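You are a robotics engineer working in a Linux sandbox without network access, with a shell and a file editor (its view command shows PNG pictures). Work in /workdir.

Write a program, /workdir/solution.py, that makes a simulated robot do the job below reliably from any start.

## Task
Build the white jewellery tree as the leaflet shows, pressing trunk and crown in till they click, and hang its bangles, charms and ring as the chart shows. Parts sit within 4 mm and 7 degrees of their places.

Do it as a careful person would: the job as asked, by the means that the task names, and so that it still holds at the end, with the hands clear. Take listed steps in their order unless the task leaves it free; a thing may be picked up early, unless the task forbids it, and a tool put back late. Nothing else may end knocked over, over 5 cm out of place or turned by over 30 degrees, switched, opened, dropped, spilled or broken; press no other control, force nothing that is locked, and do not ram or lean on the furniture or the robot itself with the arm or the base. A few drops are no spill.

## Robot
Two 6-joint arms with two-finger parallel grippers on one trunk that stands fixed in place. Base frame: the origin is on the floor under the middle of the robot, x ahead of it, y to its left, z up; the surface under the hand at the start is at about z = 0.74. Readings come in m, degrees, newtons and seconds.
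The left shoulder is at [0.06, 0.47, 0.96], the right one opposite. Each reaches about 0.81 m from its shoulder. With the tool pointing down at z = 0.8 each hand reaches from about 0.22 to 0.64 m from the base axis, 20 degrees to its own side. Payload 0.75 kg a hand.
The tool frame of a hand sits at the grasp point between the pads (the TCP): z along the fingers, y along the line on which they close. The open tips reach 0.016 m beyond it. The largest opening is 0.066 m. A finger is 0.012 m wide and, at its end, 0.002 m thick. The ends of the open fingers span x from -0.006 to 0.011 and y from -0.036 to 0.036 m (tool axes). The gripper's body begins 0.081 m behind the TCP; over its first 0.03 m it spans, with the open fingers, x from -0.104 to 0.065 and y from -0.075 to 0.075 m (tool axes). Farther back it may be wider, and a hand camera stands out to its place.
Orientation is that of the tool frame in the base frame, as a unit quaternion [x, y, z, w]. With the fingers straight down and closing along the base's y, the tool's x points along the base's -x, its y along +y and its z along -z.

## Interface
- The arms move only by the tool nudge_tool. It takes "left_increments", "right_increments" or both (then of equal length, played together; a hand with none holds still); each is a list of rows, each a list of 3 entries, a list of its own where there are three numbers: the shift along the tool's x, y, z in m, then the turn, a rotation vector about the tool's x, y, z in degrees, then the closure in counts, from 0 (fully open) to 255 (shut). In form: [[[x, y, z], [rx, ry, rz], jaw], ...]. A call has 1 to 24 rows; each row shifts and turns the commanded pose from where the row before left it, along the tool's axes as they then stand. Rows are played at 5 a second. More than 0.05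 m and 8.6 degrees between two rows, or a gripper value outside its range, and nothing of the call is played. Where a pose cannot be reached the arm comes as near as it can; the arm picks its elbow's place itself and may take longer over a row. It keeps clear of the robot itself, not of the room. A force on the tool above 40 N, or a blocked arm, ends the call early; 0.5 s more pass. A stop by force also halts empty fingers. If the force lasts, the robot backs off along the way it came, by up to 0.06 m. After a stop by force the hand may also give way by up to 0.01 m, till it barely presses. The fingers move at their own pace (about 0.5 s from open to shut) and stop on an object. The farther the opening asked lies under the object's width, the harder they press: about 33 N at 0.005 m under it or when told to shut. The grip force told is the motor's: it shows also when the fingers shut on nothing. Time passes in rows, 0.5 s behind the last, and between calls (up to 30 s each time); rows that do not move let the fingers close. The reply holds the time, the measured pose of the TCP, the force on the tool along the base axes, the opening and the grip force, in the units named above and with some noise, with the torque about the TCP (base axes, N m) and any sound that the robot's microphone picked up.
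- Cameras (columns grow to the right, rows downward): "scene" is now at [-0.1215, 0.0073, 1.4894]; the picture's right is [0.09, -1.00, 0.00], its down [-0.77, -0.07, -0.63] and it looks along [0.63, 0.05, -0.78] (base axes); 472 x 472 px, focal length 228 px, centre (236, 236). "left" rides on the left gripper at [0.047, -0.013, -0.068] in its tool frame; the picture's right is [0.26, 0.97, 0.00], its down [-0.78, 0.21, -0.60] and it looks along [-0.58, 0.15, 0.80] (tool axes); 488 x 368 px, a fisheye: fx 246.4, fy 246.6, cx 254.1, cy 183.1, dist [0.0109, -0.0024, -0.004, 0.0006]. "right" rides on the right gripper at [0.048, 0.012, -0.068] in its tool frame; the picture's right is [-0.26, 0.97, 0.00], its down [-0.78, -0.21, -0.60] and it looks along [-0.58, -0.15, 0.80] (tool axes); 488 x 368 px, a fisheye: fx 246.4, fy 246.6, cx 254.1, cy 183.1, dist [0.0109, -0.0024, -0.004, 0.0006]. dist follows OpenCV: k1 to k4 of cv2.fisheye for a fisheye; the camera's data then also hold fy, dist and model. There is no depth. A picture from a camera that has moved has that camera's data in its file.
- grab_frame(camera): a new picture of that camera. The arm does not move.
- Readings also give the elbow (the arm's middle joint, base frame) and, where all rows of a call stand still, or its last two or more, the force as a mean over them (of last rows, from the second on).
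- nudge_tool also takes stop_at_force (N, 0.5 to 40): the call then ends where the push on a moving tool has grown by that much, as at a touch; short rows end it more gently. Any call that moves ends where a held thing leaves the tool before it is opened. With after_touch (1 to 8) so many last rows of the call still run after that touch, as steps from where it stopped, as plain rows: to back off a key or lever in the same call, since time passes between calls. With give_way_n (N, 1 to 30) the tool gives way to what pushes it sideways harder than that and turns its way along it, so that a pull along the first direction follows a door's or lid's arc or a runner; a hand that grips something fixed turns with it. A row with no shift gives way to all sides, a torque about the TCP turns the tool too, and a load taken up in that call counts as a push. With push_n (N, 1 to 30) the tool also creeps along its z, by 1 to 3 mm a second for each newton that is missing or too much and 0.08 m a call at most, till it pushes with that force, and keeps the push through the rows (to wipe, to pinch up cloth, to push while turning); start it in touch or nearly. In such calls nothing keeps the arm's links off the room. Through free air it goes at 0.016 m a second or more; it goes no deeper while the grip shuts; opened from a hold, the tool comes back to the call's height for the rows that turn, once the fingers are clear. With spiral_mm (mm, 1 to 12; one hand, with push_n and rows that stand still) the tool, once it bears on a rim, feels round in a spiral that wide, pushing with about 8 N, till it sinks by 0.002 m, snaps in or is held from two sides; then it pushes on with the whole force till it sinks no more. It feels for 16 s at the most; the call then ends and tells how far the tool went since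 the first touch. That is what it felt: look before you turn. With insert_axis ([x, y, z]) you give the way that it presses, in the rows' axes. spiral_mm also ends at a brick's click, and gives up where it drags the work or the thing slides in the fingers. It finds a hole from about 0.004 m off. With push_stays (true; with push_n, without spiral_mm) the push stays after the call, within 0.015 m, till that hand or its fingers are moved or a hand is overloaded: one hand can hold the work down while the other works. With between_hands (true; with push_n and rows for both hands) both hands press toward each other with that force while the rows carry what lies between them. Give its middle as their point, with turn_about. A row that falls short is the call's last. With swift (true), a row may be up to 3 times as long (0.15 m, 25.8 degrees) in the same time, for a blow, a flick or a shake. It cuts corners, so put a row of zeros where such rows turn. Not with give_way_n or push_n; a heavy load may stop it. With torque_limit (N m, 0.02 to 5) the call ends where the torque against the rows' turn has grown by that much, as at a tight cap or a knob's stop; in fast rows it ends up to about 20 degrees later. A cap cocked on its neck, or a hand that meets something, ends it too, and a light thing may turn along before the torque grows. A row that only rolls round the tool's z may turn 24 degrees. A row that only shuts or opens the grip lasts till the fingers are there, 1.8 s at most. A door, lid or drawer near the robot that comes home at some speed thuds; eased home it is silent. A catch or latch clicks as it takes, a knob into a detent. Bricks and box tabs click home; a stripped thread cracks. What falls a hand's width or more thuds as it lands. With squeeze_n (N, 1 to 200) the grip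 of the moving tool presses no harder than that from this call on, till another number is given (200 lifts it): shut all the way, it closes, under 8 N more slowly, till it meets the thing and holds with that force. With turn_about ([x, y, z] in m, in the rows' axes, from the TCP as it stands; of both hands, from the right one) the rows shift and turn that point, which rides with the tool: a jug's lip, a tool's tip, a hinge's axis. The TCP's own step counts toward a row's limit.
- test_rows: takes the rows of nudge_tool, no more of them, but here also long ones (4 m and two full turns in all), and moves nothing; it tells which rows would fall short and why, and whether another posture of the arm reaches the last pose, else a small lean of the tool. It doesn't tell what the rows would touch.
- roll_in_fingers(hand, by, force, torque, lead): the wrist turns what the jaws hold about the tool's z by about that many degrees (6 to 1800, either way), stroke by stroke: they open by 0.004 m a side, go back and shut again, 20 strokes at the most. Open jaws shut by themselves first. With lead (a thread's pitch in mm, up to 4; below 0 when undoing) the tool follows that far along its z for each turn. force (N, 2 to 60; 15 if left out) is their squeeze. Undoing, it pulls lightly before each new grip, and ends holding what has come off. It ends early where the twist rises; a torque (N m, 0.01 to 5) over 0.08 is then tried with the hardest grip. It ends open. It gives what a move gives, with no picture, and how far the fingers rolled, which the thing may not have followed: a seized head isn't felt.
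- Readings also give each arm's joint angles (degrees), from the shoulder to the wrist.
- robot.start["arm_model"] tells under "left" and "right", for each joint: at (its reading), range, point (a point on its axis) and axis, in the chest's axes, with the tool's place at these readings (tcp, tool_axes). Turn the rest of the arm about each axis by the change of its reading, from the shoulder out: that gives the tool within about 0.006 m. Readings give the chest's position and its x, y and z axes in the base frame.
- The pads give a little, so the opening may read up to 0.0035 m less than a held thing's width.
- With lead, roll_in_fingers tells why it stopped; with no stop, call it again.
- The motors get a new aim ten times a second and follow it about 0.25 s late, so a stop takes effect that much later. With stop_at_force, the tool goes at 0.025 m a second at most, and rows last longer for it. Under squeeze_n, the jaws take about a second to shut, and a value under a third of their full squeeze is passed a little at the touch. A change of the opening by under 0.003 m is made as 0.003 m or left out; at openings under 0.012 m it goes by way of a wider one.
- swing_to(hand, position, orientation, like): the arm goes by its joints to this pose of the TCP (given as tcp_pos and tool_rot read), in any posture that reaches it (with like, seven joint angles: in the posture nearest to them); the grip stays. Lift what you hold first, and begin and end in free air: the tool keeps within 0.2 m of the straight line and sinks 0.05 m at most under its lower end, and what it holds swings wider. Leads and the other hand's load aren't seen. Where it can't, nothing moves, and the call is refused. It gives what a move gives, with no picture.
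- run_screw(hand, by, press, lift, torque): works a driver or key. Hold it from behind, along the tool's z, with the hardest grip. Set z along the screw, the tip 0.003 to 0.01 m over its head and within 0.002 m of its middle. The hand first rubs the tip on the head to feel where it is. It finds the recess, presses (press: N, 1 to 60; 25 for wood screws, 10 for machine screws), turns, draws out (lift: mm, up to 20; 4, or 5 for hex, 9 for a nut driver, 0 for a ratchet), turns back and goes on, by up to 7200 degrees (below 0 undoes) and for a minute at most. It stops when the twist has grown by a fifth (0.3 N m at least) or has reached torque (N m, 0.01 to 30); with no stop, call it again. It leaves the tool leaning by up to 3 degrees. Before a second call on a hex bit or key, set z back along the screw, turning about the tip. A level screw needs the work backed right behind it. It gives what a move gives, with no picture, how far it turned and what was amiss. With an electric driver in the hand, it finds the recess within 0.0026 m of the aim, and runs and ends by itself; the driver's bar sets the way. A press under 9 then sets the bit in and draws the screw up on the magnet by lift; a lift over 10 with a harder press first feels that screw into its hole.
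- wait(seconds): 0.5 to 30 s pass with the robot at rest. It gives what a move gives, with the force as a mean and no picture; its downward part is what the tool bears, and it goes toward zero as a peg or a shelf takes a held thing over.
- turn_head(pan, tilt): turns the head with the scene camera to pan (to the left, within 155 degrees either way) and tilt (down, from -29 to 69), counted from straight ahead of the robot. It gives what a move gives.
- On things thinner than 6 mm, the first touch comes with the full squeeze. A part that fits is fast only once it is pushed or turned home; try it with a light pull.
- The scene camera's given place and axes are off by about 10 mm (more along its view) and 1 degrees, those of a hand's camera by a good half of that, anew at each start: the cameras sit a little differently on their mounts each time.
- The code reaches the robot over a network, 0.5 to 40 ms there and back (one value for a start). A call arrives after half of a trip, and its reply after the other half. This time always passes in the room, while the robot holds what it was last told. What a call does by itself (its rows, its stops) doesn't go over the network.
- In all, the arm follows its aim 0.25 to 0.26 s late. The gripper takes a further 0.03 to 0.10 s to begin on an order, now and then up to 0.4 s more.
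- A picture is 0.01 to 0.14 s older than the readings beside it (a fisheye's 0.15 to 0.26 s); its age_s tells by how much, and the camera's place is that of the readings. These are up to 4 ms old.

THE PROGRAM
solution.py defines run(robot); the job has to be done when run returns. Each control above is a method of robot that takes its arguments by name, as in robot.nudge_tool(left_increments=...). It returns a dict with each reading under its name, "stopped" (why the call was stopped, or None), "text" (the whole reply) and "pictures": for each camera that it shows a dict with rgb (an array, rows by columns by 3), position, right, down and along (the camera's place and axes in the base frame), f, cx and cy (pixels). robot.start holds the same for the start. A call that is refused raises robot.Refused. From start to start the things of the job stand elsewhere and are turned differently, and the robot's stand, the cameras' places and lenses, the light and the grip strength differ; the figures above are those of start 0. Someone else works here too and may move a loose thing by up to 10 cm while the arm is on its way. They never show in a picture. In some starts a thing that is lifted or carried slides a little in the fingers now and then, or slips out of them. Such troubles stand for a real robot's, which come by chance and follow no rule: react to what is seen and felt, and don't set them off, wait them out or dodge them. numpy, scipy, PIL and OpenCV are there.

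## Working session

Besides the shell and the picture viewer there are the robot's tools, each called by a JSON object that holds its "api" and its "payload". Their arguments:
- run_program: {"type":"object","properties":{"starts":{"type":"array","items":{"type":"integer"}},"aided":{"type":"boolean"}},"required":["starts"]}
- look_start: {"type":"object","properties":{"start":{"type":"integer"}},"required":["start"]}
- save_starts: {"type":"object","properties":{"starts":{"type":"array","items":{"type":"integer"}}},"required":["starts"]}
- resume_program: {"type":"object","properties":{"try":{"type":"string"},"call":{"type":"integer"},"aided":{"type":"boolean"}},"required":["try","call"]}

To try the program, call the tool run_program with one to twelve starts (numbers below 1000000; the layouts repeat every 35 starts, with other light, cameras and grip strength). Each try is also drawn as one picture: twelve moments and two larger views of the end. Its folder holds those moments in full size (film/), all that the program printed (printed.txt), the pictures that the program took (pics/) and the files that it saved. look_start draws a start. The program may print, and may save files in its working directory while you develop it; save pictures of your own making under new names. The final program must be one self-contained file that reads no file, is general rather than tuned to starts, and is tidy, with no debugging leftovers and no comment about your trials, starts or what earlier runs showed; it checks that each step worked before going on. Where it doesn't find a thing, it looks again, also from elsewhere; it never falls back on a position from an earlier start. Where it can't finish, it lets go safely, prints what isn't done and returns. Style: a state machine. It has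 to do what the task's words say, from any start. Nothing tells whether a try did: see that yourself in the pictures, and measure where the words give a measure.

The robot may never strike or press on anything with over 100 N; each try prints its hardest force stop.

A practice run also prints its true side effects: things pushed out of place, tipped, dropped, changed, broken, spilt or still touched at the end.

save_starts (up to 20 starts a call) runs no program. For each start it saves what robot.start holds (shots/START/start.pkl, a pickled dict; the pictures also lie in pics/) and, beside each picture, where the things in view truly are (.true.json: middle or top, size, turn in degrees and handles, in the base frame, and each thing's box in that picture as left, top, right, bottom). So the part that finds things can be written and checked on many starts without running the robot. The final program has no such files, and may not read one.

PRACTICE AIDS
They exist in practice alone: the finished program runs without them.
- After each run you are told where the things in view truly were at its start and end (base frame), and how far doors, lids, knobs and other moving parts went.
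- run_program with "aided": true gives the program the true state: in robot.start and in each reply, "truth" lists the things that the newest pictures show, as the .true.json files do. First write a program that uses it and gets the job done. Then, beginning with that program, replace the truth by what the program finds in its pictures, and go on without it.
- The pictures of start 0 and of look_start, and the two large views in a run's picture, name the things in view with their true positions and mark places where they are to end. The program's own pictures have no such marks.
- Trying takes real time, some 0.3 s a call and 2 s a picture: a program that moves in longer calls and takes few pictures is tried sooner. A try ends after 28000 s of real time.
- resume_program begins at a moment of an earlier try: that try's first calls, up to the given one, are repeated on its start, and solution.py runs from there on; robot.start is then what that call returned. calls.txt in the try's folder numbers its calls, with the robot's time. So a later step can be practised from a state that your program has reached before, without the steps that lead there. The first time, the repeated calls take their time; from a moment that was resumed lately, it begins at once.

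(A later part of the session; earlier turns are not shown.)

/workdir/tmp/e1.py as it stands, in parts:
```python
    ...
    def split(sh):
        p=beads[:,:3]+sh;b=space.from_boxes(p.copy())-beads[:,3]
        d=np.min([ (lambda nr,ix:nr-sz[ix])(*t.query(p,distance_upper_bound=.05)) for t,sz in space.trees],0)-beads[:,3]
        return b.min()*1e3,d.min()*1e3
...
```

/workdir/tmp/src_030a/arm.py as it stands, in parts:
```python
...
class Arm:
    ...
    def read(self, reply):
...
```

```bash
cd /workdir; grep -n "SETBACK" runs/032_start{117,141,140,127}/out.txt; grep -n "===== PRESS medium" -B22 -A40 runs/032_start117/out.txt | grep -v "locate camera" | cut -c1-190 | head -90
```

```text
runs/032_start117/out.txt:300: 177  325.0 SETBACK PRESS the medium trunk is not seen in the hand
runs/032_start117/out.txt:337: 200  363.3 SETBACK INSPECT the medium trunk is not seen in the hand
runs/032_start117/out.txt:389: 230  425.1 SETBACK SET_DOWN the medium trunk had to be put down
runs/032_start141/out.txt:274: 161  297.0 SETBACK PICK the left arm is held up
runs/032_start141/out.txt:299: 183  335.1 SETBACK PICK the left arm is held up
runs/032_start140/out.txt:669: 397  583.6 SETBACK INSERT the left arm is held up
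runs/032_start140/out.txt:1362: 835 1222.6 SETBACK DRAW the short left bough does not come out
runs/032_start140/out.txt:1785:1087 1552.0 SETBACK HAND_OVER a move of the left arm was refused: it found no way there; nothing moved
runs/032_start127/out.txt:516: 305  511.3 SETBACK PICK the spur is not where it was
runs/032_start127/out.txt:831: 499  776.2 SETBACK BRING the right arm has fallen short
runs/032_start127/out.txt:922: 547  831.0 SETBACK INSERT the long left bough does not go in
runs/032_start127/out.txt:1009: 595  884.9 SETBACK INSERT the long left bough does not go in
265- 156  309.0 locate medium trunk blur 2.8 share 0.53 w 164 True  [-0.04 -0.01 -0.03 -0.09  0.08 -0.  ] [0.09 0.15 0.04 0.13 0.08 0.09] | 0.73/123
266- 156  309.0 slid [-0.02  0.02  0.04 -0.03  0.03  0.01]
267- 156  309.0 at [-0.87 -0.46 15.32] tilt 0.2 2.1 0.0
268- 157  310.6 settle right [ 0.86  0.46 -2.    0.08  0.04 -0.05] step [-0.08  0.    0.44] got [-0.17  0.01  0.08] lead [-0.06 -1.46  0.49  0.04 -0.65  0.23] [0. 0. 1.]
271- 159  310.6 locate medium trunk blur 2.8 share 0.48 w 163 True  [-0.03 -0.09 -0.01 -0.1   0.    0.04] [0.09 0.15 0.05 0.13 0.09 0.09] | 0.72/125
272- 159  310.6 slid [ 0.05  0.02  0.    0.03  0.12 -0.05]
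273- 159  310.6 at [ 0.64 -0.62 15.04] tilt 0.3 2.7 0.0
274- 160  313.3 settle right [-0.65  0.61 -2.   -0.02  0.16 -0.11] step [0.04 0.22 0.  ] got [0.07 0.24 0.42] lead [ 0.08 -0.46  0.07  0.13 -0.07 -0.07] [0. 0. 1.]
277- 162  313.3 locate medium trunk blur 2.8 share 0.52 w 156 True  [ 0.1   0.12 -0.03  0.16 -0.1  -0.06] [0.09 0.15 0.04 0.14 0.09 0.09] | 0.73/122
278- 162  313.3 slid [-0.04 -0.02  0.04  0.03 -0.07  0.06]
279- 162  313.3 at [-0.2  -0.44 10.47] tilt 0.4 1.9 0.0
280- 163  314.9 settle right [ 0.1   0.22 -3.   -0.    0.01  0.11] step [0.   0.33 0.  ] got [-0.    0.36 -0.  ] lead [ 0.09 -0.29  0.07  0.16 -0.14 -0.24] [0. 0. 1.]
283- 165  314.9 locate medium trunk blur 2.8 share 0.49 w 154 True  [ 0.21  0.37 -0.02  0.41 -0.26  0.01] [0.09 0.15 0.05 0.14 0.09 0.09] | 0.73/119
284- 165  314.9 slid [-0.15  0.    0.05  0.05 -0.55 -0.02]
285- 165  314.9 at [-0.11 -0.27  7.24] tilt 0.3 3.1 0.0
286: 165  314.9 ===== PRESS medium trunk wall 582 cpu 85 mem 227
287- 166  316.6 pushed 2 [-0.41 -0.63  1.14] [-10.5, -10.4, 1.2] 0.0183
288- 167  317.5 pushed 6 [ 0.31 -0.17  0.75] [4.5, 3.0, 16.1] 0.0183
289- 168  318.5 pushed 10 [0.26 0.15 0.58] [3.1, 3.0, 20.3] 0.0183
290- 169  319.5 pushed 14 [0.15 0.05 0.17] [1.0, 0.1, 20.7] 0.0183
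291- 170  320.4 pushed 18 [-0.4  -0.68 -2.1 ] [6.3, 5.3, 23.0] 0.0183
292- 171  321.3 pushed 22 [-1.48 -2.24 -9.  ] [3.7, 2.7, 20.7] 0.0185
293- 172  322.3 pushed 26 [ -2.54  -4.22 -16.25] [5.5, 4.3, 20.0] 0.0185
294- 173  323.2 pushed 30 [ -4.17  -6.46 -23.8 ] [2.1, 0.8, 18.3] 0.0185
295- 174  324.1 pushed 34 [ -4.36  -7.35 -25.3 ] [-2.1, -2.9, 17.0] 0.0185
298- 177  325.0 locate medium trunk blur 3.3 share 0.16 w 149 False  [ 0.63  1.76  1.53 -1.55  1.62 -0.76] [0.17 0.28 0.16 0.22 0.2  0.2 ] | 0.67/62
299- 177  325.0 
300- 177  325.0 SETBACK PRESS the medium trunk is not seen in the hand
301- 177  325.0 ===== RECOVER medium trunk wall 611 cpu 86 mem 227
302- 179  328.2 settle right [0. 0. 5. 0. 0. 0.] step [-0.   -0.55  0.  ] got [ 0.03  0.01 -0.28] lead [ 0.01 -3.06 -0.17  0.06 -0.09 -0.06] [0. 1. 1.]
303- 179  328.2 drawn [-0.07 -0.27  1.22] 0.2 [0.1, -0.4, -6.5]
304- 180  330.4 settle right [ 0.12  0.45  5.    0.1  -0.04  0.01] step [-0.01 -0.54  0.  ] got [ 0.02 -0.61 -0.04] lead [-0.02 -2.78 -0.13  0.13 -0.02 -0.06] [0. 0. 1.]
305- 180  330.4 drawn [0.44 0.45 7.06] 0.3 [8.3, 7.2, -2.7]
306- 181  331.3 settle right [-0.75 -0.76  5.   -0.09  0.19 -0.02] step [-0.05 -0.55  0.  ] got [-0.05 -0.37  0.02] lead [-0.13 -2.88 -0.16  0.11  0.21  0.07] [0. 0. 1.]
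307- 181  331.3 drawn [ 0.09 -0.15 10.28] 0.4 [3.9, 4.5, -2.9]
308- 182  332.2 settle right [-0.15  0.25  5.   -0.13  0.19 -0.05] step [ 0.01 -0.54  0.  ] got [-0.02 -0.09 -0.02] lead [-0.1  -3.14 -0.13  0.04  0.18  0.21] [0. 1. 1.]
309- 182  332.2 drawn [-0.42 -0.56 11.16] 0.3 [4.1, 4.9, -5.0]
310- 183  334.3 settle right [ 0.71  0.94  5.   -0.11  0.12 -0.06] step [ 0.03 -0.54  0.  ] got [ 0.14 -0.57 -0.12] lead [ 0.   -2.81 -0.01  0.1  -0.34  0.06] [0. 0. 1.]
311- 183  334.3 drawn [-1.24  0.1  16.9 ] 0.5 [8.2, 7.3, -1.5]
312- 184  335.2 settle right [ 2.11 -0.17  5.   -0.18  0.23 -0.04] step [-0.19 -0.53  0.  ] got [-0.23 -0.22  0.01] lead [-0.08 -2.99 -0.03  0.08 -0.39  0.1 ] [0. 0. 1.]
313- 184  335.2 drawn [-0.05 -1.51 18.83] 0.6 [1.3, 2.3, -4.8]
314- 185  336.2 settle right [ 0.09  2.57  5.   -0.22  0.26  0.02] step [ 0.19 -0.53  0.  ] got [ 0.31 -0.43 -0.01] lead [ 0.   -2.77 -0.01  0.27 -0.41 -0.15] [0. 0. 1.]
315- 185  336.2 drawn [-0.92  0.51 22.87] 1.0 [8.0, 6.3, -1.4]
316- 186  337.1 settle right [ 1.57 -0.86  5.   -0.31  0.49  0.05] step [-0.26 -0.54  0.  ] got [-0.22 -0.3   0.04] lead [-0.17 -2.9  -0.05  0.26 -0.03 -0.05] [0. 0. 1.]
317- 186  337.1 drawn [ 0.75 -0.31 25.56] 1.3 [6.4, 6.2, -2.6]
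318- 187  338.0 settle right [-1.27  0.52  5.   -0.47  0.63  0.  ] step [ 0.08 -0.55  0.  ] got [ 0.1  -0.51  0.02] lead [ 0.08 -2.71 -0.07  0.28  0.26  0.03] [0. 0. 1.]
319- 187  338.0 drawn [ 0.37  0.56 30.18] 1.7 [9.9, 9.1, -0.7]
320- 188  339.0 settle right [-0.63 -0.96  5.   -0.62  0.8  -0.01] step [-0.09 -0.56  0.  ] got [-0.01 -0.32 -0.01] lead [-0.2  -2.9  -0.06  0.27 -0.02  0.04] [1. 0. 1.]
321- 188  339.0 drawn [-1.51 -1.02 32.9 ] 1.3 [5.1, 5.1, -2.9]
322- 189  339.9 settle right [ 2.56  1.73  5.   -0.48  0.62 -0.03] step [-0.09 -0.51  0.  ] got [-0.13 -0.39 -0.16] lead [-0.15 -2.77  0.1   0.21 -0.11  0.06] [0. 0. 1.]
323- 189  339.9 drawn [ 1.43  0.3  37.61] 2.2 [11.0, 11.2, -0.1]
324- 190  340.8 settle right [-2.43 -0.51  5.   -0.86  1.    0.07] step [ 0.11 -0.57  0.  ] got [ 0.   -0.57  0.17] lead [ 0.21 -2.66 -0.07  0.12  0.45  0.2 ] [1. 0. 1.]
325- 190  340.8 drawn [ 0.58 -0.24 41.86] 2.3 [11.4, 9.5, -1.0]
326- 191  342.1 travel right [ 41.25  32.6   68.25   5.37  67.68 -26.33] [ 0.07  0.2  -0.26 -0.34  0.32  0.25] [ 1.  1. -1.] [ 0.15 -0.26 -0.9 ] miss 0.8
--
511- 299  560.1 locate medium trunk blur 2.3 share 0.65 w 202 True  [-1.27 -0.33  0.03  0.26  1.21  0.11] [0.16 0.17 0.07 0.11 0.17 0.1 ] | 0.66/75
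512- 299  560.1 slid [ 0.36 -0.26 -0.48 -0.84 -0.33  0.92]
513- 299  560.1 at [ 0.98 -0.38 16.47] tilt 0.3 -0.9 0.0
514- 300  562.4 settle right [-0.97  0.39 -2.    0.18  0.08 -0.02] step [-0.01  0.14  0.3 ] got [-0.18  0.22  0.42] lead [ 0.04 -0.45  0.16  0.71 -0.01 -0.25] [1. 0. 0.]
517- 302  562.4 locate medium trunk blur 2.3 share 0.67 w 198 True  [-1.3  -0.48  0.09 -0.    1.28  0.06] [0.15 0.16 0.07 0.11 0.17 0.1 ] | 0.71/71
518- 302  562.4 slid [ 0.22 -0.28 -0.38 -0.81 -0.14  0.97]
519- 302  562.4 at [ 1.96 -1.35 13.46] tilt 0.4 1.7 0.0
520- 303  564.8 settle right [-1.96  1.36 -2.    0.21  0.1   0.13] step [0.09 0.18 0.26] got [0.11 0.47 0.02] lead [ 0.11 -0.48  0.37  0.73 -0.13 -0.28] [0. 0. 1.]
523- 305  564.8 locate medium trunk blur 2.3 share 0.66 w 195 True  [-1.1  -0.49  0.21  0.03  1.1   0.15] [0.16 0.17 0.07 0.11 0.17 0.11] | 0.70/72
524- 305  564.8 slid [ 0.13 -0.27 -0.5  -0.78  0.    0.78]
525- 305  564.8 at [ 0.7  -0.43 10.44] tilt 0.5 1.3 0.0
526- 306  565.9 settle right [-0.35  0.22 -3.    0.13 -0.04 -0.05] step [0.02 0.22 0.34] got [0.   0.49 0.06] lead [ 0.17 -0.46  0.57  0.67 -0.36 -0.04] [1. 0. 2.]
529- 308  565.9 locate medium trunk blur 2.3 share 0.65 w 189 True  [-1.    0.06 -0.01  0.5   0.97  0.55] [0.15 0.18 0.07 0.11 0.16 0.12] | 0.69/71
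530- 308  565.9 slid [ 0.32 -0.21 -0.39 -1.07 -0.35  0.49]
531- 308  565.9 at [1.02 0.07 6.08] tilt 0.8 3.0 0.0
532: 308  565.9 ===== PRESS medium trunk wall 924 cpu 116 mem 201
533- 309  567.0 pushed 2 [ 0.92 -0.95  1.23] [5.3, 1.3, 7.0] 0.0185
534- 310  568.0 pushed 6 [1.33 0.04 0.76] [5.0, 0.3, 13.4] 0.0185
535- 311  568.9 pushed 10 [ 1.51 -0.06  0.55] [5.1, 1.2, 18.1] 0.0185
536- 312  569.8 pushed 14 [ 1.67 -0.14  0.44] [2.0, 1.7, 20.3] 0.0183
537- 313  570.8 REPLY {'heard': 'snap'}
538- 313  570.8 pushed 18 [ 1.68 -0.92 -0.44] [2.2, 0.3, 22.9] 0.0185
539- 313  570.8 ===== RELEASE medium trunk wall 938 cpu 116 mem 201
540- 316  574.7 travel right [ 28.13  19.57 100.51  65.08  43.   -96.06] [-0.13  0.2  -0.4  -0.17  0.   -0.22] [-1. -1.  1.] [-0.15 -2.37  0.13] miss 2.4
541- 317  576.4 travel right [ 25.15  15.8  102.2   62.87  46.24 -94.99] [-0.06 -0.09 -0.1  -0.45 -0.26  0.39] [-1. -1.  1.] [-0.15 -2.29  0.13] miss 1.9
542- 318  577.3 ===== VERIFY medium trunk wall 946 cpu 116 mem 201
545- 320  577.3 locate medium trunk blur 5.7 share 0.81 w 227 True  [ 0.56 -0.05 -0.18  0.02  0.13 -0.03] [0.26 0.22 0.16 0.14 0.17 0.14] |
546- 320  577.3 VERIFY medium trunk True True [ 0.53 -0.05 -0.18] [ 0.56 -0.05 -0.18  0.02  0.13 -0.03]
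547- 320  577.3 ===== CHOOSE medium trunk wall 948 cpu 117 mem 201
548- 320  577.3 ===== PICK short trunk wall 968 cpu 130 mem 201
549- 320  577.3 plan right (1.5, 0) 0.0 home [ 0.  0. 40.]
550- 322  602.2 stay left [ -6. -20.  95.   0.  80.   0.] [ 0.42  0.02  0.28 -0.39 -0.21  0.5 ] [-1. -1.  1.] [-0.15 -1.45  0.12] miss 1.9
551- 324  612.1 stay right [ 62.39  31.45  89.41 -16.12  84.39 153.64] [ 0.1  -0.17 -0.25 -0.1   0.43 -0.05] [1. 1. 1.] [ 0.15 -0.17  0.18] miss 2.7
553- 325  612.1 locate short trunk blur 2.4 share 0.69 w 153 True  [0.02 0.25 0.17 0.23 0.11 5.63] [0.17 0.3  0.29 0.17 0.18 0.14] |
554- 326  614.1 travel right [ 62.48  31.23  95.81 -18.77  76.97 150.99] [ 0.01 -0.09 -0.11  0.08  0.36  0.13] [ 0. -1.  1.] [ 0.   -2.25  0.19] miss 1.4
```

```bash
cd /workdir; ls runs | tr '\n' ' '; echo; python3 - <<'E'
import glob,re
rows=[]
for f in sorted(glob.glob('runs/0[23]*/out.txt')):
    L=open(f).read().split('\n'); out=[]
    for i,l in enumerate(L):
        if '===== PRESS' in l:
            fs=[];zs=[];click=False;end=''
            for m in L[i+1:i+30]:
                if 'pushed' in m:
                    v=re.findall(r'\[([^\]]*)\]',m)
                    zs.append(float(v[0].split()[2])); fs.append(float(v[1].split(',')[2]))
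                if 'snap' in m: click=True
                if '=====' in m: end=m.split()[3]; break
            out.append('%s%.0f/%d%s'%('' if click else 'NO',max(fs+[0]),len(fs),'(%.0f)'%min(zs) if zs and min(zs)<-1.5 else ''))
    print(f.split('/')[1],' '.join(out))
E
```

```text
026_start102 026_start106 026_start68 026_start69 026_start72 026_start73 026_start74 026_start75 026_start92 026_start96 027_start51 027_start76 027_start78 027_start79 027_start80 027_start81 027_start82 027_start84 027_start85 027_start89 028_start105 028_start112 028_start83 028_start87 028_start88 028_start90 028_start91 028_start93 028_start94 028_start95 029_start100 029_start101 029_start103 029_start112 029_start125 029_start147 029_start90 029_start97 029_start98 029_start99 030_start182 030_start217 031_start109 031_start113 031_start115 031_start122 031_start123 031_start129 031_start132 031_start133 031_start135 031_start138 031_start160 031_start171 032_start107 032_start108 032_start110 032_start114 032_start116 032_start117 032_start119 032_start120 032_start124 032_start127 032_start140 032_start141 
029_start100 20/4 16/3 12/2 20/3
029_start101 10/1 16/4 22/4 21/4
029_start103 14/3 12/2 14/3 10/1
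029_start112 22/4 14/3 16/3 21/4
029_start125 24/5 10/1 21/4 9/1
029_start147 
029_start90 22/5(-3) 21/4 12/2 19/3
029_start97 26/5 14/2 15/3 15/2
029_start98 12/2 10/2 15/3 12/2
029_start99 13/2 24/6(-7) 22/4 16/3
030_start182 15/3 8/1 9/1 10/1
030_start217 16/3 9/1 19/3 10/1
031_start109 27/5 16/3 15/3 22/4
031_start113 20/4 17/3 12/2 17/3
031_start115 17/3 22/4 11/2 14/2
031_start122 12/2 17/3 16/3 19/4
031_start123 25/5 16/3 16/3 15/3
031_start129 24/5 18/3 16/3 11/3
031_start132 23/5 21/4 10/1 12/2
031_start133 24/4 10/2 15/3 21/4
031_start135 24/4 20/4 16/3 16/2
031_start138 23/5 18/3(-2) 19/4 17/3
031_start160 22/5 8/1 13/2 20/4(-2)
031_start171 10/1 25/4 22/5 17/3
032_start107 18/4
032_start108 23/5(-4) 20/4 17/3 11/1
032_start110 13/2 20/4 11/2 15/3
032_start114 23/5 26/6(-5) 26/7(-14) 21/4
032_start116 19/3 19/3 15/3 17/4(-2)
032_start117 22/4 NO23/9(-25) 23/5 20/5(-5) 24/3
032_start119 12/2 16/3 21/5(-5) 21/4
032_start120 12/2 14/3 16/3 16/3
032_start124 13/2 10/1 14/2 20/4
032_start127 12/2 16/3(-2) 19/4 18/3
032_start140 16/3 27/8(-11) 26/6(-3) 18/2
032_start141 14/3 16/3(-2) 21/5 16/2
```

```bash
cd /workdir; rm -rf tmp/src_032; cp -r src tmp/src_032; cat tmp/ed.py; cat mk.py; cat exp/dev.py; cat exp/drop.py; cat src/scene.py
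```

```text
def sub(f,*pairs):
    p='/workdir/src/%s.py'%f;s=open(p).read()
    for a,b in zip(pairs[::2],pairs[1::2]):
        if isinstance(a,tuple):
            i=s.index(a[0]);j=s.index(a[1],i+1) if a[1] else len(s);s=s[:i]+b+s[j:]
        else:
            assert s.count(a)==1,(f,a,s.count(a));s=s.replace(a,b)
    open(p,'w').write(s)
#!/usr/bin/env python3
"""mk.py final | mk.py [resume=RUN:CALL] [stop=EXPR] [exp=NAME]"""
import sys,re,glob
a=dict(x.split('=',1) for x in sys.argv[1:] if '=' in x)
src=''.join(open(f'/workdir/src/{f}.py').read() for f in open('/workdir/src/ORDER').read().split())
if 'final' in sys.argv:
    src=''.join(l for l in src.splitlines(True) if not re.match(r'\s*dev\.',l))
    assert not re.search(r'\bdev\b',src)
else:
    res=None
    if 'resume' in a:
        r,n=a['resume'].split(':');res='%s/c%04d.pkl'%(glob.glob('/workdir/runs/%s*'%r)[0],int(n));open(res)
    src+='\n'+open('/workdir/exp/draw.py').read()+open('/workdir/exp/dev.py').read()+'RESUME=%r\nSTOP=%r\n'%(res,a.get('stop'))
    if 'exp' in a: src+=open('/workdir/exp/%s.py'%a['exp']).read()
compile(src,'solution.py','exec');open('/workdir/solution.py','w').write(src);print(len(src.splitlines()),'lines')


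# ================= development harness (never part of the final program)
import os, pickle, sys, time, traceback, types, glob
class Pick(pickle.Pickler):
    def persistent_id(s, o):
        if isinstance(o, (type, types.FunctionType)) and globals().get(o.__name__) is o: return ('g', o.__name__)
        if isinstance(o, (Tap, Replay)): return ('robot',)
        if isinstance(o, np.ndarray) and id(o) in dev.files: return ('pic', dev.files[id(o)][0])
    def reducer_override(s, o):
        if isinstance(o, View):
            d = {k: v for k, v in o.__dict__.items() if k not in ('rgb', '_oriented', 'depth', 'clear') and not k.startswith('_')}
            d['depth'] = cv2.imencode('.png', np.uint16(np.clip(o.depth, 0, 9) * 1000))[1]
            d['clear'] = cv2.imencode('.png', o.clear)[1]
            return (new_view, (), d, None, None, set_view)
        return NotImplemented
def new_view(): return View.__new__(View)
def set_view(v, d):
    v.__dict__.update(d); v.depth = np.float32(cv2.imdecode(d['depth'], -1)) / 1000; v.clear = cv2.imdecode(d['clear'], -1)
    v.set_balance(v.balance)
class Unpick(pickle.Unpickler):
    def persistent_load(s, p):
        if p[0] == 'g': return globals()[p[1]]
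        if p[0] == 'robot': return dev.robot
        f = p[1] if os.path.exists(p[1]) else sorted(glob.glob('/workdir/runs/*/' + os.path.basename(p[1])))[0]
        a = np.load(f); dev.keep(a, p[1]); return a
class Tap:
    def __init__(s, robot): s.r = robot; s.start = robot.start; s.Refused = robot.Refused
    def __getattr__(s, name):
        if name.startswith('__'): raise AttributeError(name)
        def call(**a):
            dev.n += 1
            try: rep = getattr(s.r, name)(**a)
            except s.Refused as e:
                dev.record(name, a, str(e)); dev.note('REFUSED', name, str(e)[:200]); raise
            dev.record(name, a, rep)
            return rep
        return call
class Replay:
    class Refused(Exception): pass
    class End(BaseException): pass
    def __init__(s, run, n=0):
        s.f = open(run + '/log.pkl', 'rb'); s.n = n; s.start = Unpick(s.f).load()['rep']
    def __getattr__(s, name):
        if name.startswith('__'): raise AttributeError(name)
        def call(**a):
            while True:
                try: e = Unpick(s.f).load()
                except EOFError: raise s.End('end of log')
                if e['n'] > s.n and (e['name'] == name or name == 'grab_frame' or e['name'] == 'grab_frame'): break
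            if e['name'] != name or a.get('camera') != e['args'].get('camera'): raise s.End('diverged at %d: %s for %s' % (e['n'], e['name'], name))
            s.n = dev.n = e['n']
            if isinstance(e['rep'], str): raise s.Refused(e['rep'])
            dev.heed(e['rep']); return e['rep']
        return call
class Dev:
    def __init__(s): s.n = 0; s.files = {}; s.out = sys.stdout; s.log = None; s.robot = None; s.clock = 0; s.truth = {}; s.dir = '/workdir/tmp/dev/'; s.t0 = time.time(); s.stop = None; s.shown = []
    def keep(s, a, f):
        import weakref
        k = id(a); s.files[k] = (f, weakref.ref(a, lambda _: s.files.pop(k, None)))
    def heed(s, rep):
        s.clock = rep.get('clock', s.clock)
        if rep.get('truth'): s.things = rep['truth']
        for t in rep.get('truth') or []: s.truth[t['name']] = t
        extra = {k: v for k, v in rep.items() if v and not k.startswith(('left', 'right', 'chest', 'head', 'text', 'pic', 'truth', 'clock', 'taken'))}
        if extra: s.note('REPLY', str(extra)[:300])
    def record(s, name, a, rep):
        if not isinstance(rep, str):
            for c, p in rep.get('pictures', {}).items():
                f = '%s_%04d_%s.npy' % (s.tag, s.n, c); p['rgb'] = np.array(p['rgb'], np.uint8); np.save(f, p['rgb']); s.keep(p['rgb'], f)
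            s.heed(rep); rep = {k: ({c: dict(p) for c, p in v.items()} if k == 'pictures' else v) for k, v in rep.items()}
        Pick(s.log).dump(dict(n=s.n, name=name, args=a, rep=rep)); s.log.flush()
    def note(s, *a): print('%4d %6.1f' % (s.n, s.clock), *a, file=s.out, flush=True)
    def show(s, views, outs, label=''):
        f = s.dir + 'v%04d_%s.jpg' % (s.n, label.replace(' ', '_')[:30]); s.shown.append(f)
        cv2.imwrite(f, np.hstack([draw(v, outs, 2, '%d %s' % (s.n, label))[:736] if v.dist is not None else draw(v, outs, 2, label)[104:840] for v in views]))
    def checkpoint(s, job):
        if s.log:
            with open('c%04d.pkl' % s.n, 'wb') as f: Pick(f).dump((job, random.bit_generator.state, s.truth))
        if s.stop and eval(s.stop, globals(), dict(job=job, n=s.n, state=job.state.name, part=job.part.name if job.part else '')): raise Replay.End('stop')
    def cheat(s, scene):
        y = [t for t in s.truth.values() if t['name'].startswith('yellow')][0]['centre']; d = scene.tray.T[:3, 3] - [y[0] - .028, y[1] + .215, .74]
        for part in scene.parts:
            t = s.truth.get({'spur': 'ring spur', 'green ring': 'green resin ring'}.get(part.name))
            if t: part.local = yawed(t['centre'] + d - (0.0185 * EZ if part.peg else 0), t['yaw']); part.found = True; part.doubt(2, 3)
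    def load(s, path):
        job, state, s.truth = Unpick(open(path, 'rb')).load(); random.bit_generator.state = state
        s.n = int(path[-8:-4])
        for p, new in zip(job.scene.parts, kit(job.scene.foot)):
            p.home = (p.home[0] if hasattr(p, 'home') else p.support), new.seat
            if not p.homeward: new.seat = p.seat
            for k, v in new.__dict__.items():
                if k in ('shape', 'slot', 'seat', 'way', 'spine', 'dip', 'length') or not hasattr(p, k): setattr(p, k, v)
        if s.robot is not None:
            fresh = Job(s.robot)
            for old, new in zip([job, job.scene] + job.scene.arms, [fresh, fresh.scene] + fresh.scene.arms):
                for k, v in new.__dict__.items():
                    if k == 'gripper' or not hasattr(old, k): setattr(old, k, v)
        for o in job.scene.parts + [job.scene.tray, job.scene.foot] + [v.node for v in getattr(job.scene, 'views', [])]: o.__dict__.setdefault('share', 1)
        if job.__dict__.get('hold') is None: job.hold = job.part.local if job.part else None
        for arm in job.scene.arms:
            if 'balance' in arm.__dict__: arm.whites = [arm.__dict__.pop('balance')] * 200
            vs = [v for v in getattr(job.scene, 'views', []) if getattr(v, 'arm', None) is arm]
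            if getattr(arm, 'field', None) is None and vs:
                import copy; f = arm.field = copy.copy(vs[0]); f.node = Node(arm.mount); f.depth = 9 * np.float32(f.clear)
                for c in arm.gripper.pieces(FULL_OPENING)[:5]: f.cover(c)
        return job
    def replay(s, run, n):
        run = glob.glob('/workdir/runs/%s*' % run)[0]; os.makedirs(s.dir, exist_ok=True); s.robot = Replay(run, n)
        return s.load('%s/c%04d.pkl' % (run, n))
dev = Dev()
def run(robot):
    dev.out = open('out.txt', 'w'); dev.log = open('log.pkl', 'wb'); dev.dir = ''; dev.tag = 'p%08x' % np.random.default_rng().integers(1 << 32)
    dev.robot = Tap(robot); dev.stop = STOP; cv2.setNumThreads(1)
    try:
        job = dev.load(RESUME) if RESUME else None
        dev.record('start', {}, robot.start)
        job = job or Job(dev.robot)
        globals().get('experiment', Job.run)(job)
    except Replay.End: pass
    except Exception: dev.note(traceback.format_exc()); print(traceback.format_exc()[-160:])
    dev.note('end wall %.0f cpu %.0f' % (time.time() - dev.t0, time.process_time()))


# ---------------------------------------------------------------- the scene

SIGHT = unit([-0.26, 0, 0.96])


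def posture_cost(q, room):
    """Dislike of joint limits, a straight wrist and a stretched elbow; endless beyond the limits."""
    elbow, wrist = q[..., 2], np.abs(q[..., 4])
    cost = 2 * ramp(room, rad(12), 0) + 2 * ramp(wrist, rad(20), rad(5)) + 8 * ramp(elbow, rad(42), rad(26))
    return np.where((room > 0) & (wrist > 1.5 * STRAIGHT_WRIST), cost, np.inf)


def viewpoints(arm, target, distances):
    """Random tool poses from which a hand's camera faces a point, and their lines of sight."""
    tools = random_poses(len(distances))
    sights = tools[:, :3, :3] @ SIGHT
    return shifted(tools, target - sights * distances[:, None] - tools[:, :3, :3] @ arm.mount[:3, 3]), sights


class Scene:
    """Both arms, and all that they have seen of the table."""

    def __init__(self, robot):
        self.robot = robot
        self.arms = [Arm(robot, hand) for hand in HANDS]
        self.arms[0].other, self.arms[1].other = self.arms[::-1]
        self.tray = Node(pose([0.45, 0, TABLE]), tray_shape())
        self.foot = Node(pose(mm(*FOOT_PLACE)), foot_shape(), self.tray).doubt([1, 1, 0.05], [0.02, 0.02, 0.5])
        self.room = [Node(np.eye(4), stand_shape()), Node(np.eye(4), surroundings_shape(), self.tray)]
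        self.parts, self.signs, self.misfits = kit(self.foot), [], 0

    @property
    def holder(self):
        return next((arm for arm in self.arms if arm.held), None)

    def bodies(self):
        return [self.tray, self.foot] + self.signs + [part for part in self.parts if part.found]

    def space(self, arm, without=None, alone=False):
        """The room that an arm has; `alone` leaves out the other arm, which can be moved away."""
        other = arm.other
        left_out = (without, arm.held, other.held if alone else None)
        beads = [body.beads for body in self.bodies() if body not in left_out]
        boxes = [(inv(body.T @ pose(box[:3])), box[3:], apply(body.T, box[:3])[2] + abs(body.T[2, :3]) @ box[3:])
                 for body in self.bodies() + self.room if not len(body.shape.beads) for box in body.shape.boxes]
        load = None
        if arm.held and arm.held is not without:
            load = np.c_[apply(arm.held.local, arm.held.shape.beads[:, :3]), arm.held.shape.beads[:, 3]]
        return Space(arm, np.vstack(beads + ([] if alone else [other.beads()])), boxes, load, self.tray.T[:3, 3])

    def solids(self, without=None):
        """The space that all known things take up, the robot left aside."""
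        return self.space(self.arms[0], without, alone=True)

    def move(self, arm, goal):
        """Bring an arm to a posture through free air, sending the other away if it is in the way."""
        space, other = self.space(arm), arm.other
        crowded = space.room(goal[None]) < min(0.02, self.space(arm, alone=True).room(goal[None])[0] - 0.001)
        path = None if crowded and not other.held else space.route(goal)
        if path is None and not other.held and norm(other.q - PARKED) > 0.2:
            other.travel(self.space(other).route(PARKED) or [other.q], stay=True)
            path = self.space(arm).route(goal)
        if path is None:
            raise Setback(f"the {arm.hand} arm has no free way")
        arm.way_out = []
        arm.travel(path, stay=True)

    # Looking

    def picture(self, camera, node=None, balance=(1, 1, 1)):
        view = View(self.robot.grab_frame(camera=camera)["pictures"][camera], node, balance)
        for arm in self.arms:
            for corners in arm.gripper.pieces(arm.opening)[:5 if arm.hand == camera else None]:
                view.cover(apply(arm.tool.T, corners))
            if arm.hand != camera:
                links, cube = arm.links(arm.q)[:, :3], 0.04 * grid(*[(-1, 1)] * 3)
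                for a, b in ((SHOULDER[arm.hand], links[0]), (links[0], links[-2]), links[-2:]):
                    view.cover(np.vstack([a + cube, b + cube]))
        return view

    def look(self, arm):
        """Take a picture with a hand, and learn from the fixed things in it where the hand is."""
        view = self.picture(arm.hand, arm.camera_node(), arm.balance)
        stem = [self.foot] + [part for part in self.parts if part.placed and part.clicks]
        play = 0.05 if self.foot.share > 0.65 else 1.0
        self.foot.loosen((play, play, 0), (0, 0, 0.7 * play), self.foot.T)
        for part in stem[1:]:
            part.loosen(0.05, 0.1, part.T)
        if locate([(view, mark) for mark in [self.tray] + stem], [view.node] + stem, self.bodies(), 0.38, 12):
            arm.learn(view.node)
            self.misfits = self.misfits + 1 if self.foot.share < 0.5 else self.misfits // 2
        else:
            self.misfits += view.sees(apply(self.tray.T, self.tray.shape.samples[:, :3]), 0.4).mean() > 0.15
        view.node, view.arm = arm.camera_node(), arm
        if len(arm.whites) < 150:
            arm.whites += white_samples(view, self.foot)
        return view

    def vantage(self, arm, points, distance, dislike, height=0.0, coming=()):
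        """A posture in free air from which the hand's camera sees some points, or None.

        It keeps well clear of the other arm's coming postures, and looks past the first of them.
        """
        stretch = random.uniform(0, 1, 3000) ** 2
        tools, sights = viewpoints(arm, points.mean(0), distance * (1 + stretch))
        q, room = arm.solve(tools)
        cost = posture_cost(q, room) + 2 * norm((q - arm.q) * LEVERS, axis=2) + (dislike(sights) + 3 * stretch)[:, None]
        q, cost = q[np.arange(len(q)), cost.argmin(1)], cost.min(1)
        cost[apply_each(tools, np.vstack(arm.gripper.pieces(FULL_OPENING)))[..., 2].min(1) < TABLE + height] = np.inf
        spaces = [self.space(arm)] + [Space(arm, arm.other.beads(each), []) for each in coming]
        best, least = None, np.inf
        for rank, some in enumerate(np.argsort(cost)[:600].reshape(15, -1)):
            some = some[cost[some] < least - 0.25 * rank]
            for space, margin in zip(spaces, [0.022] + [0.029] * len(coming)):
                some = some[space.room(q[some], FULL_OPENING) > margin]
            for k in some:
                seen = arm.field.shows(arm.field.pixels(apply(inv(tools[k] @ arm.mount), points)), 1.0)
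                seen &= ~np.any([space.blocks((tools[k] @ arm.mount)[:3, 3], points) for space in spaces[:2]], 0)
                total = cost[k] + (25 if len(coming) else 10) * np.mean(~seen)
                best, least = (q[k], total) if total < least else (best, least)
        dev.note("vantage", arm.hand, "%.1f" % least)
        return best

    def take_post(self, arm, *wishes):
        """Bring a hand to a vantage and open it; says whether there was one. Without one the arm is parked."""
        goal = self.vantage(arm, *wishes)
        self.move(arm, PARKED if goal is None else goal)
        if arm.jaw:
            arm.set_jaws(FULL_OPENING)
        return goal is not None

    def look_anew(self, arm, points, distance, views, height=0.0):
        """A view down on some points from another side than earlier views had, or None."""
        middle = points.mean(0)
        earlier = [unit(middle - view.eye) for view in views if view.sees(middle, 2 * distance)]

        def dislike(sights):
            return 8 * np.abs(sights[:, 2] + 0.9) + sum(4 * ramp(norm(sights - old, axis=1), 0.7, 0) for old in earlier)

        return self.look(arm) if self.take_post(arm, points, distance, dislike, height) else None

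    def watch(self, part, *arms, beside=(), starts=(), stray=4):
        """Fit a part, and others beside it, to new pictures; says how well they bear it out."""
        views, parent = [self.look(arm) for arm in arms], part.parent
        for view in views:
            if view.arm.held is part:
                part.attach(view.node)
        bodies = [part, *beside]
        share = locate(list(itertools.product(views, bodies)), bodies + [view.node for view in views],
                       self.bodies(), part.least_share, 8, starts, stray)
        for view in views if share else ():
            view.arm.learn(view.node)
        part.attach(parent)
        return share


def locate(pairs, free, occluders, least_share, least_weight, starts=(), stray=1):
    """Fit nodes, searching within the doubt of the first; gives the share of it that edges bear out.

    Where that fits poorly, the first node may stray by so many times its doubt, if it gains well by that.
    If it is not seen, the share is 0 and the nodes stay as they were.
    """
    node, saved, doubt = free[0], [each.local for each in free], free[0].cov
    outlines = [o for o in (Outline(view, body, occluders) for view, body in pairs) if len(o.uv)]
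    if not outlines:
        return 0.0
    slopes = np.vstack([o.slopes(node) for o in outlines])
    blur, results = np.sqrt(np.mean(dot(slopes @ doubt, slopes))), []
    for scale in sorted({1, stray}):
        steps = [np.zeros(6), *starts]
        if scale > 1 and max(result[1] for result in results) > 0.6:
            break
        if blur * scale > 3:
            guesses = 1.3 * scale * random.multivariate_normal(np.zeros(6), doubt, 3000)
            steps += list(guesses[np.argsort(-search(outlines, node, guesses, 4))[:4]])
        for step in steps:
            node.cov = doubt * scale ** 2
            fitted, cov = fit(pairs, free, occluders, (12, 8, 4, 2.5) if blur * scale > 2 else (6, 3), step)
            share, weight = agreement(fitted, node if node.shape else None)
            share *= weight > least_weight
            merit = share - max(0.12, 12 / (weight + 1)) * (scale > 1)
            results.append((merit, share, fitted, cov, [each.local for each in free]))
            for each, local in zip(free, saved):
                each.local, node.cov = local, doubt
            if share > 0.7 and not len(starts):
                break
    merit, share, fitted, cov, poses = max(results, key=lambda result: result[0])
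    dev.note("locate", getattr(node, "name", "camera"), "blur %.1f share %.2f w %.0f" % (blur, share, agreement(fitted, node if node.shape else None)[1]), merit > least_share, "STRAY from %.2f" % results[0][1] if merit < share else "", twist(inv(saved[0]) @ poses[0]) * U, np.sqrt(np.diag(cov))[:6] * U, "|", *["%.2f/%.0f" % agreement(fitted, b) for b in dict.fromkeys(b for _, b in pairs) if b is not node])
    dev.show(list(dict.fromkeys(v for v, _ in pairs))[-2:], fitted, getattr(node, "name", "camera"))
    for _, body in pairs:
        borne_out, weight = agreement(fitted, body)
        body.share = borne_out if weight > 25 else 1
    if merit <= least_share:
        return 0.0
    for k, each in enumerate(free):
        each.local, each.cov = poses[k], cov[6 * k:6 * k + 6, 6 * k:6 * k + 6]
    return share


def white_samples(view, foot):
    """Colours of the white foot's top, scaled to their mean."""
    points = apply(foot.T, grid(mm(-45, -25, 15, 30), np.linspace(-0.08, 0.08, 10), [0]))
    uv = view.project(points)
    colours = np.float32(view.raw[view.cells(uv[view.shows(uv, 1.0)])])
    colours = colours[(colours.min(1) > 70) & (colours.max(1) < 252)]
    return list(colours.mean(1, keepdims=True) / colours)cat: exp/drop.py: No such file or directory
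```

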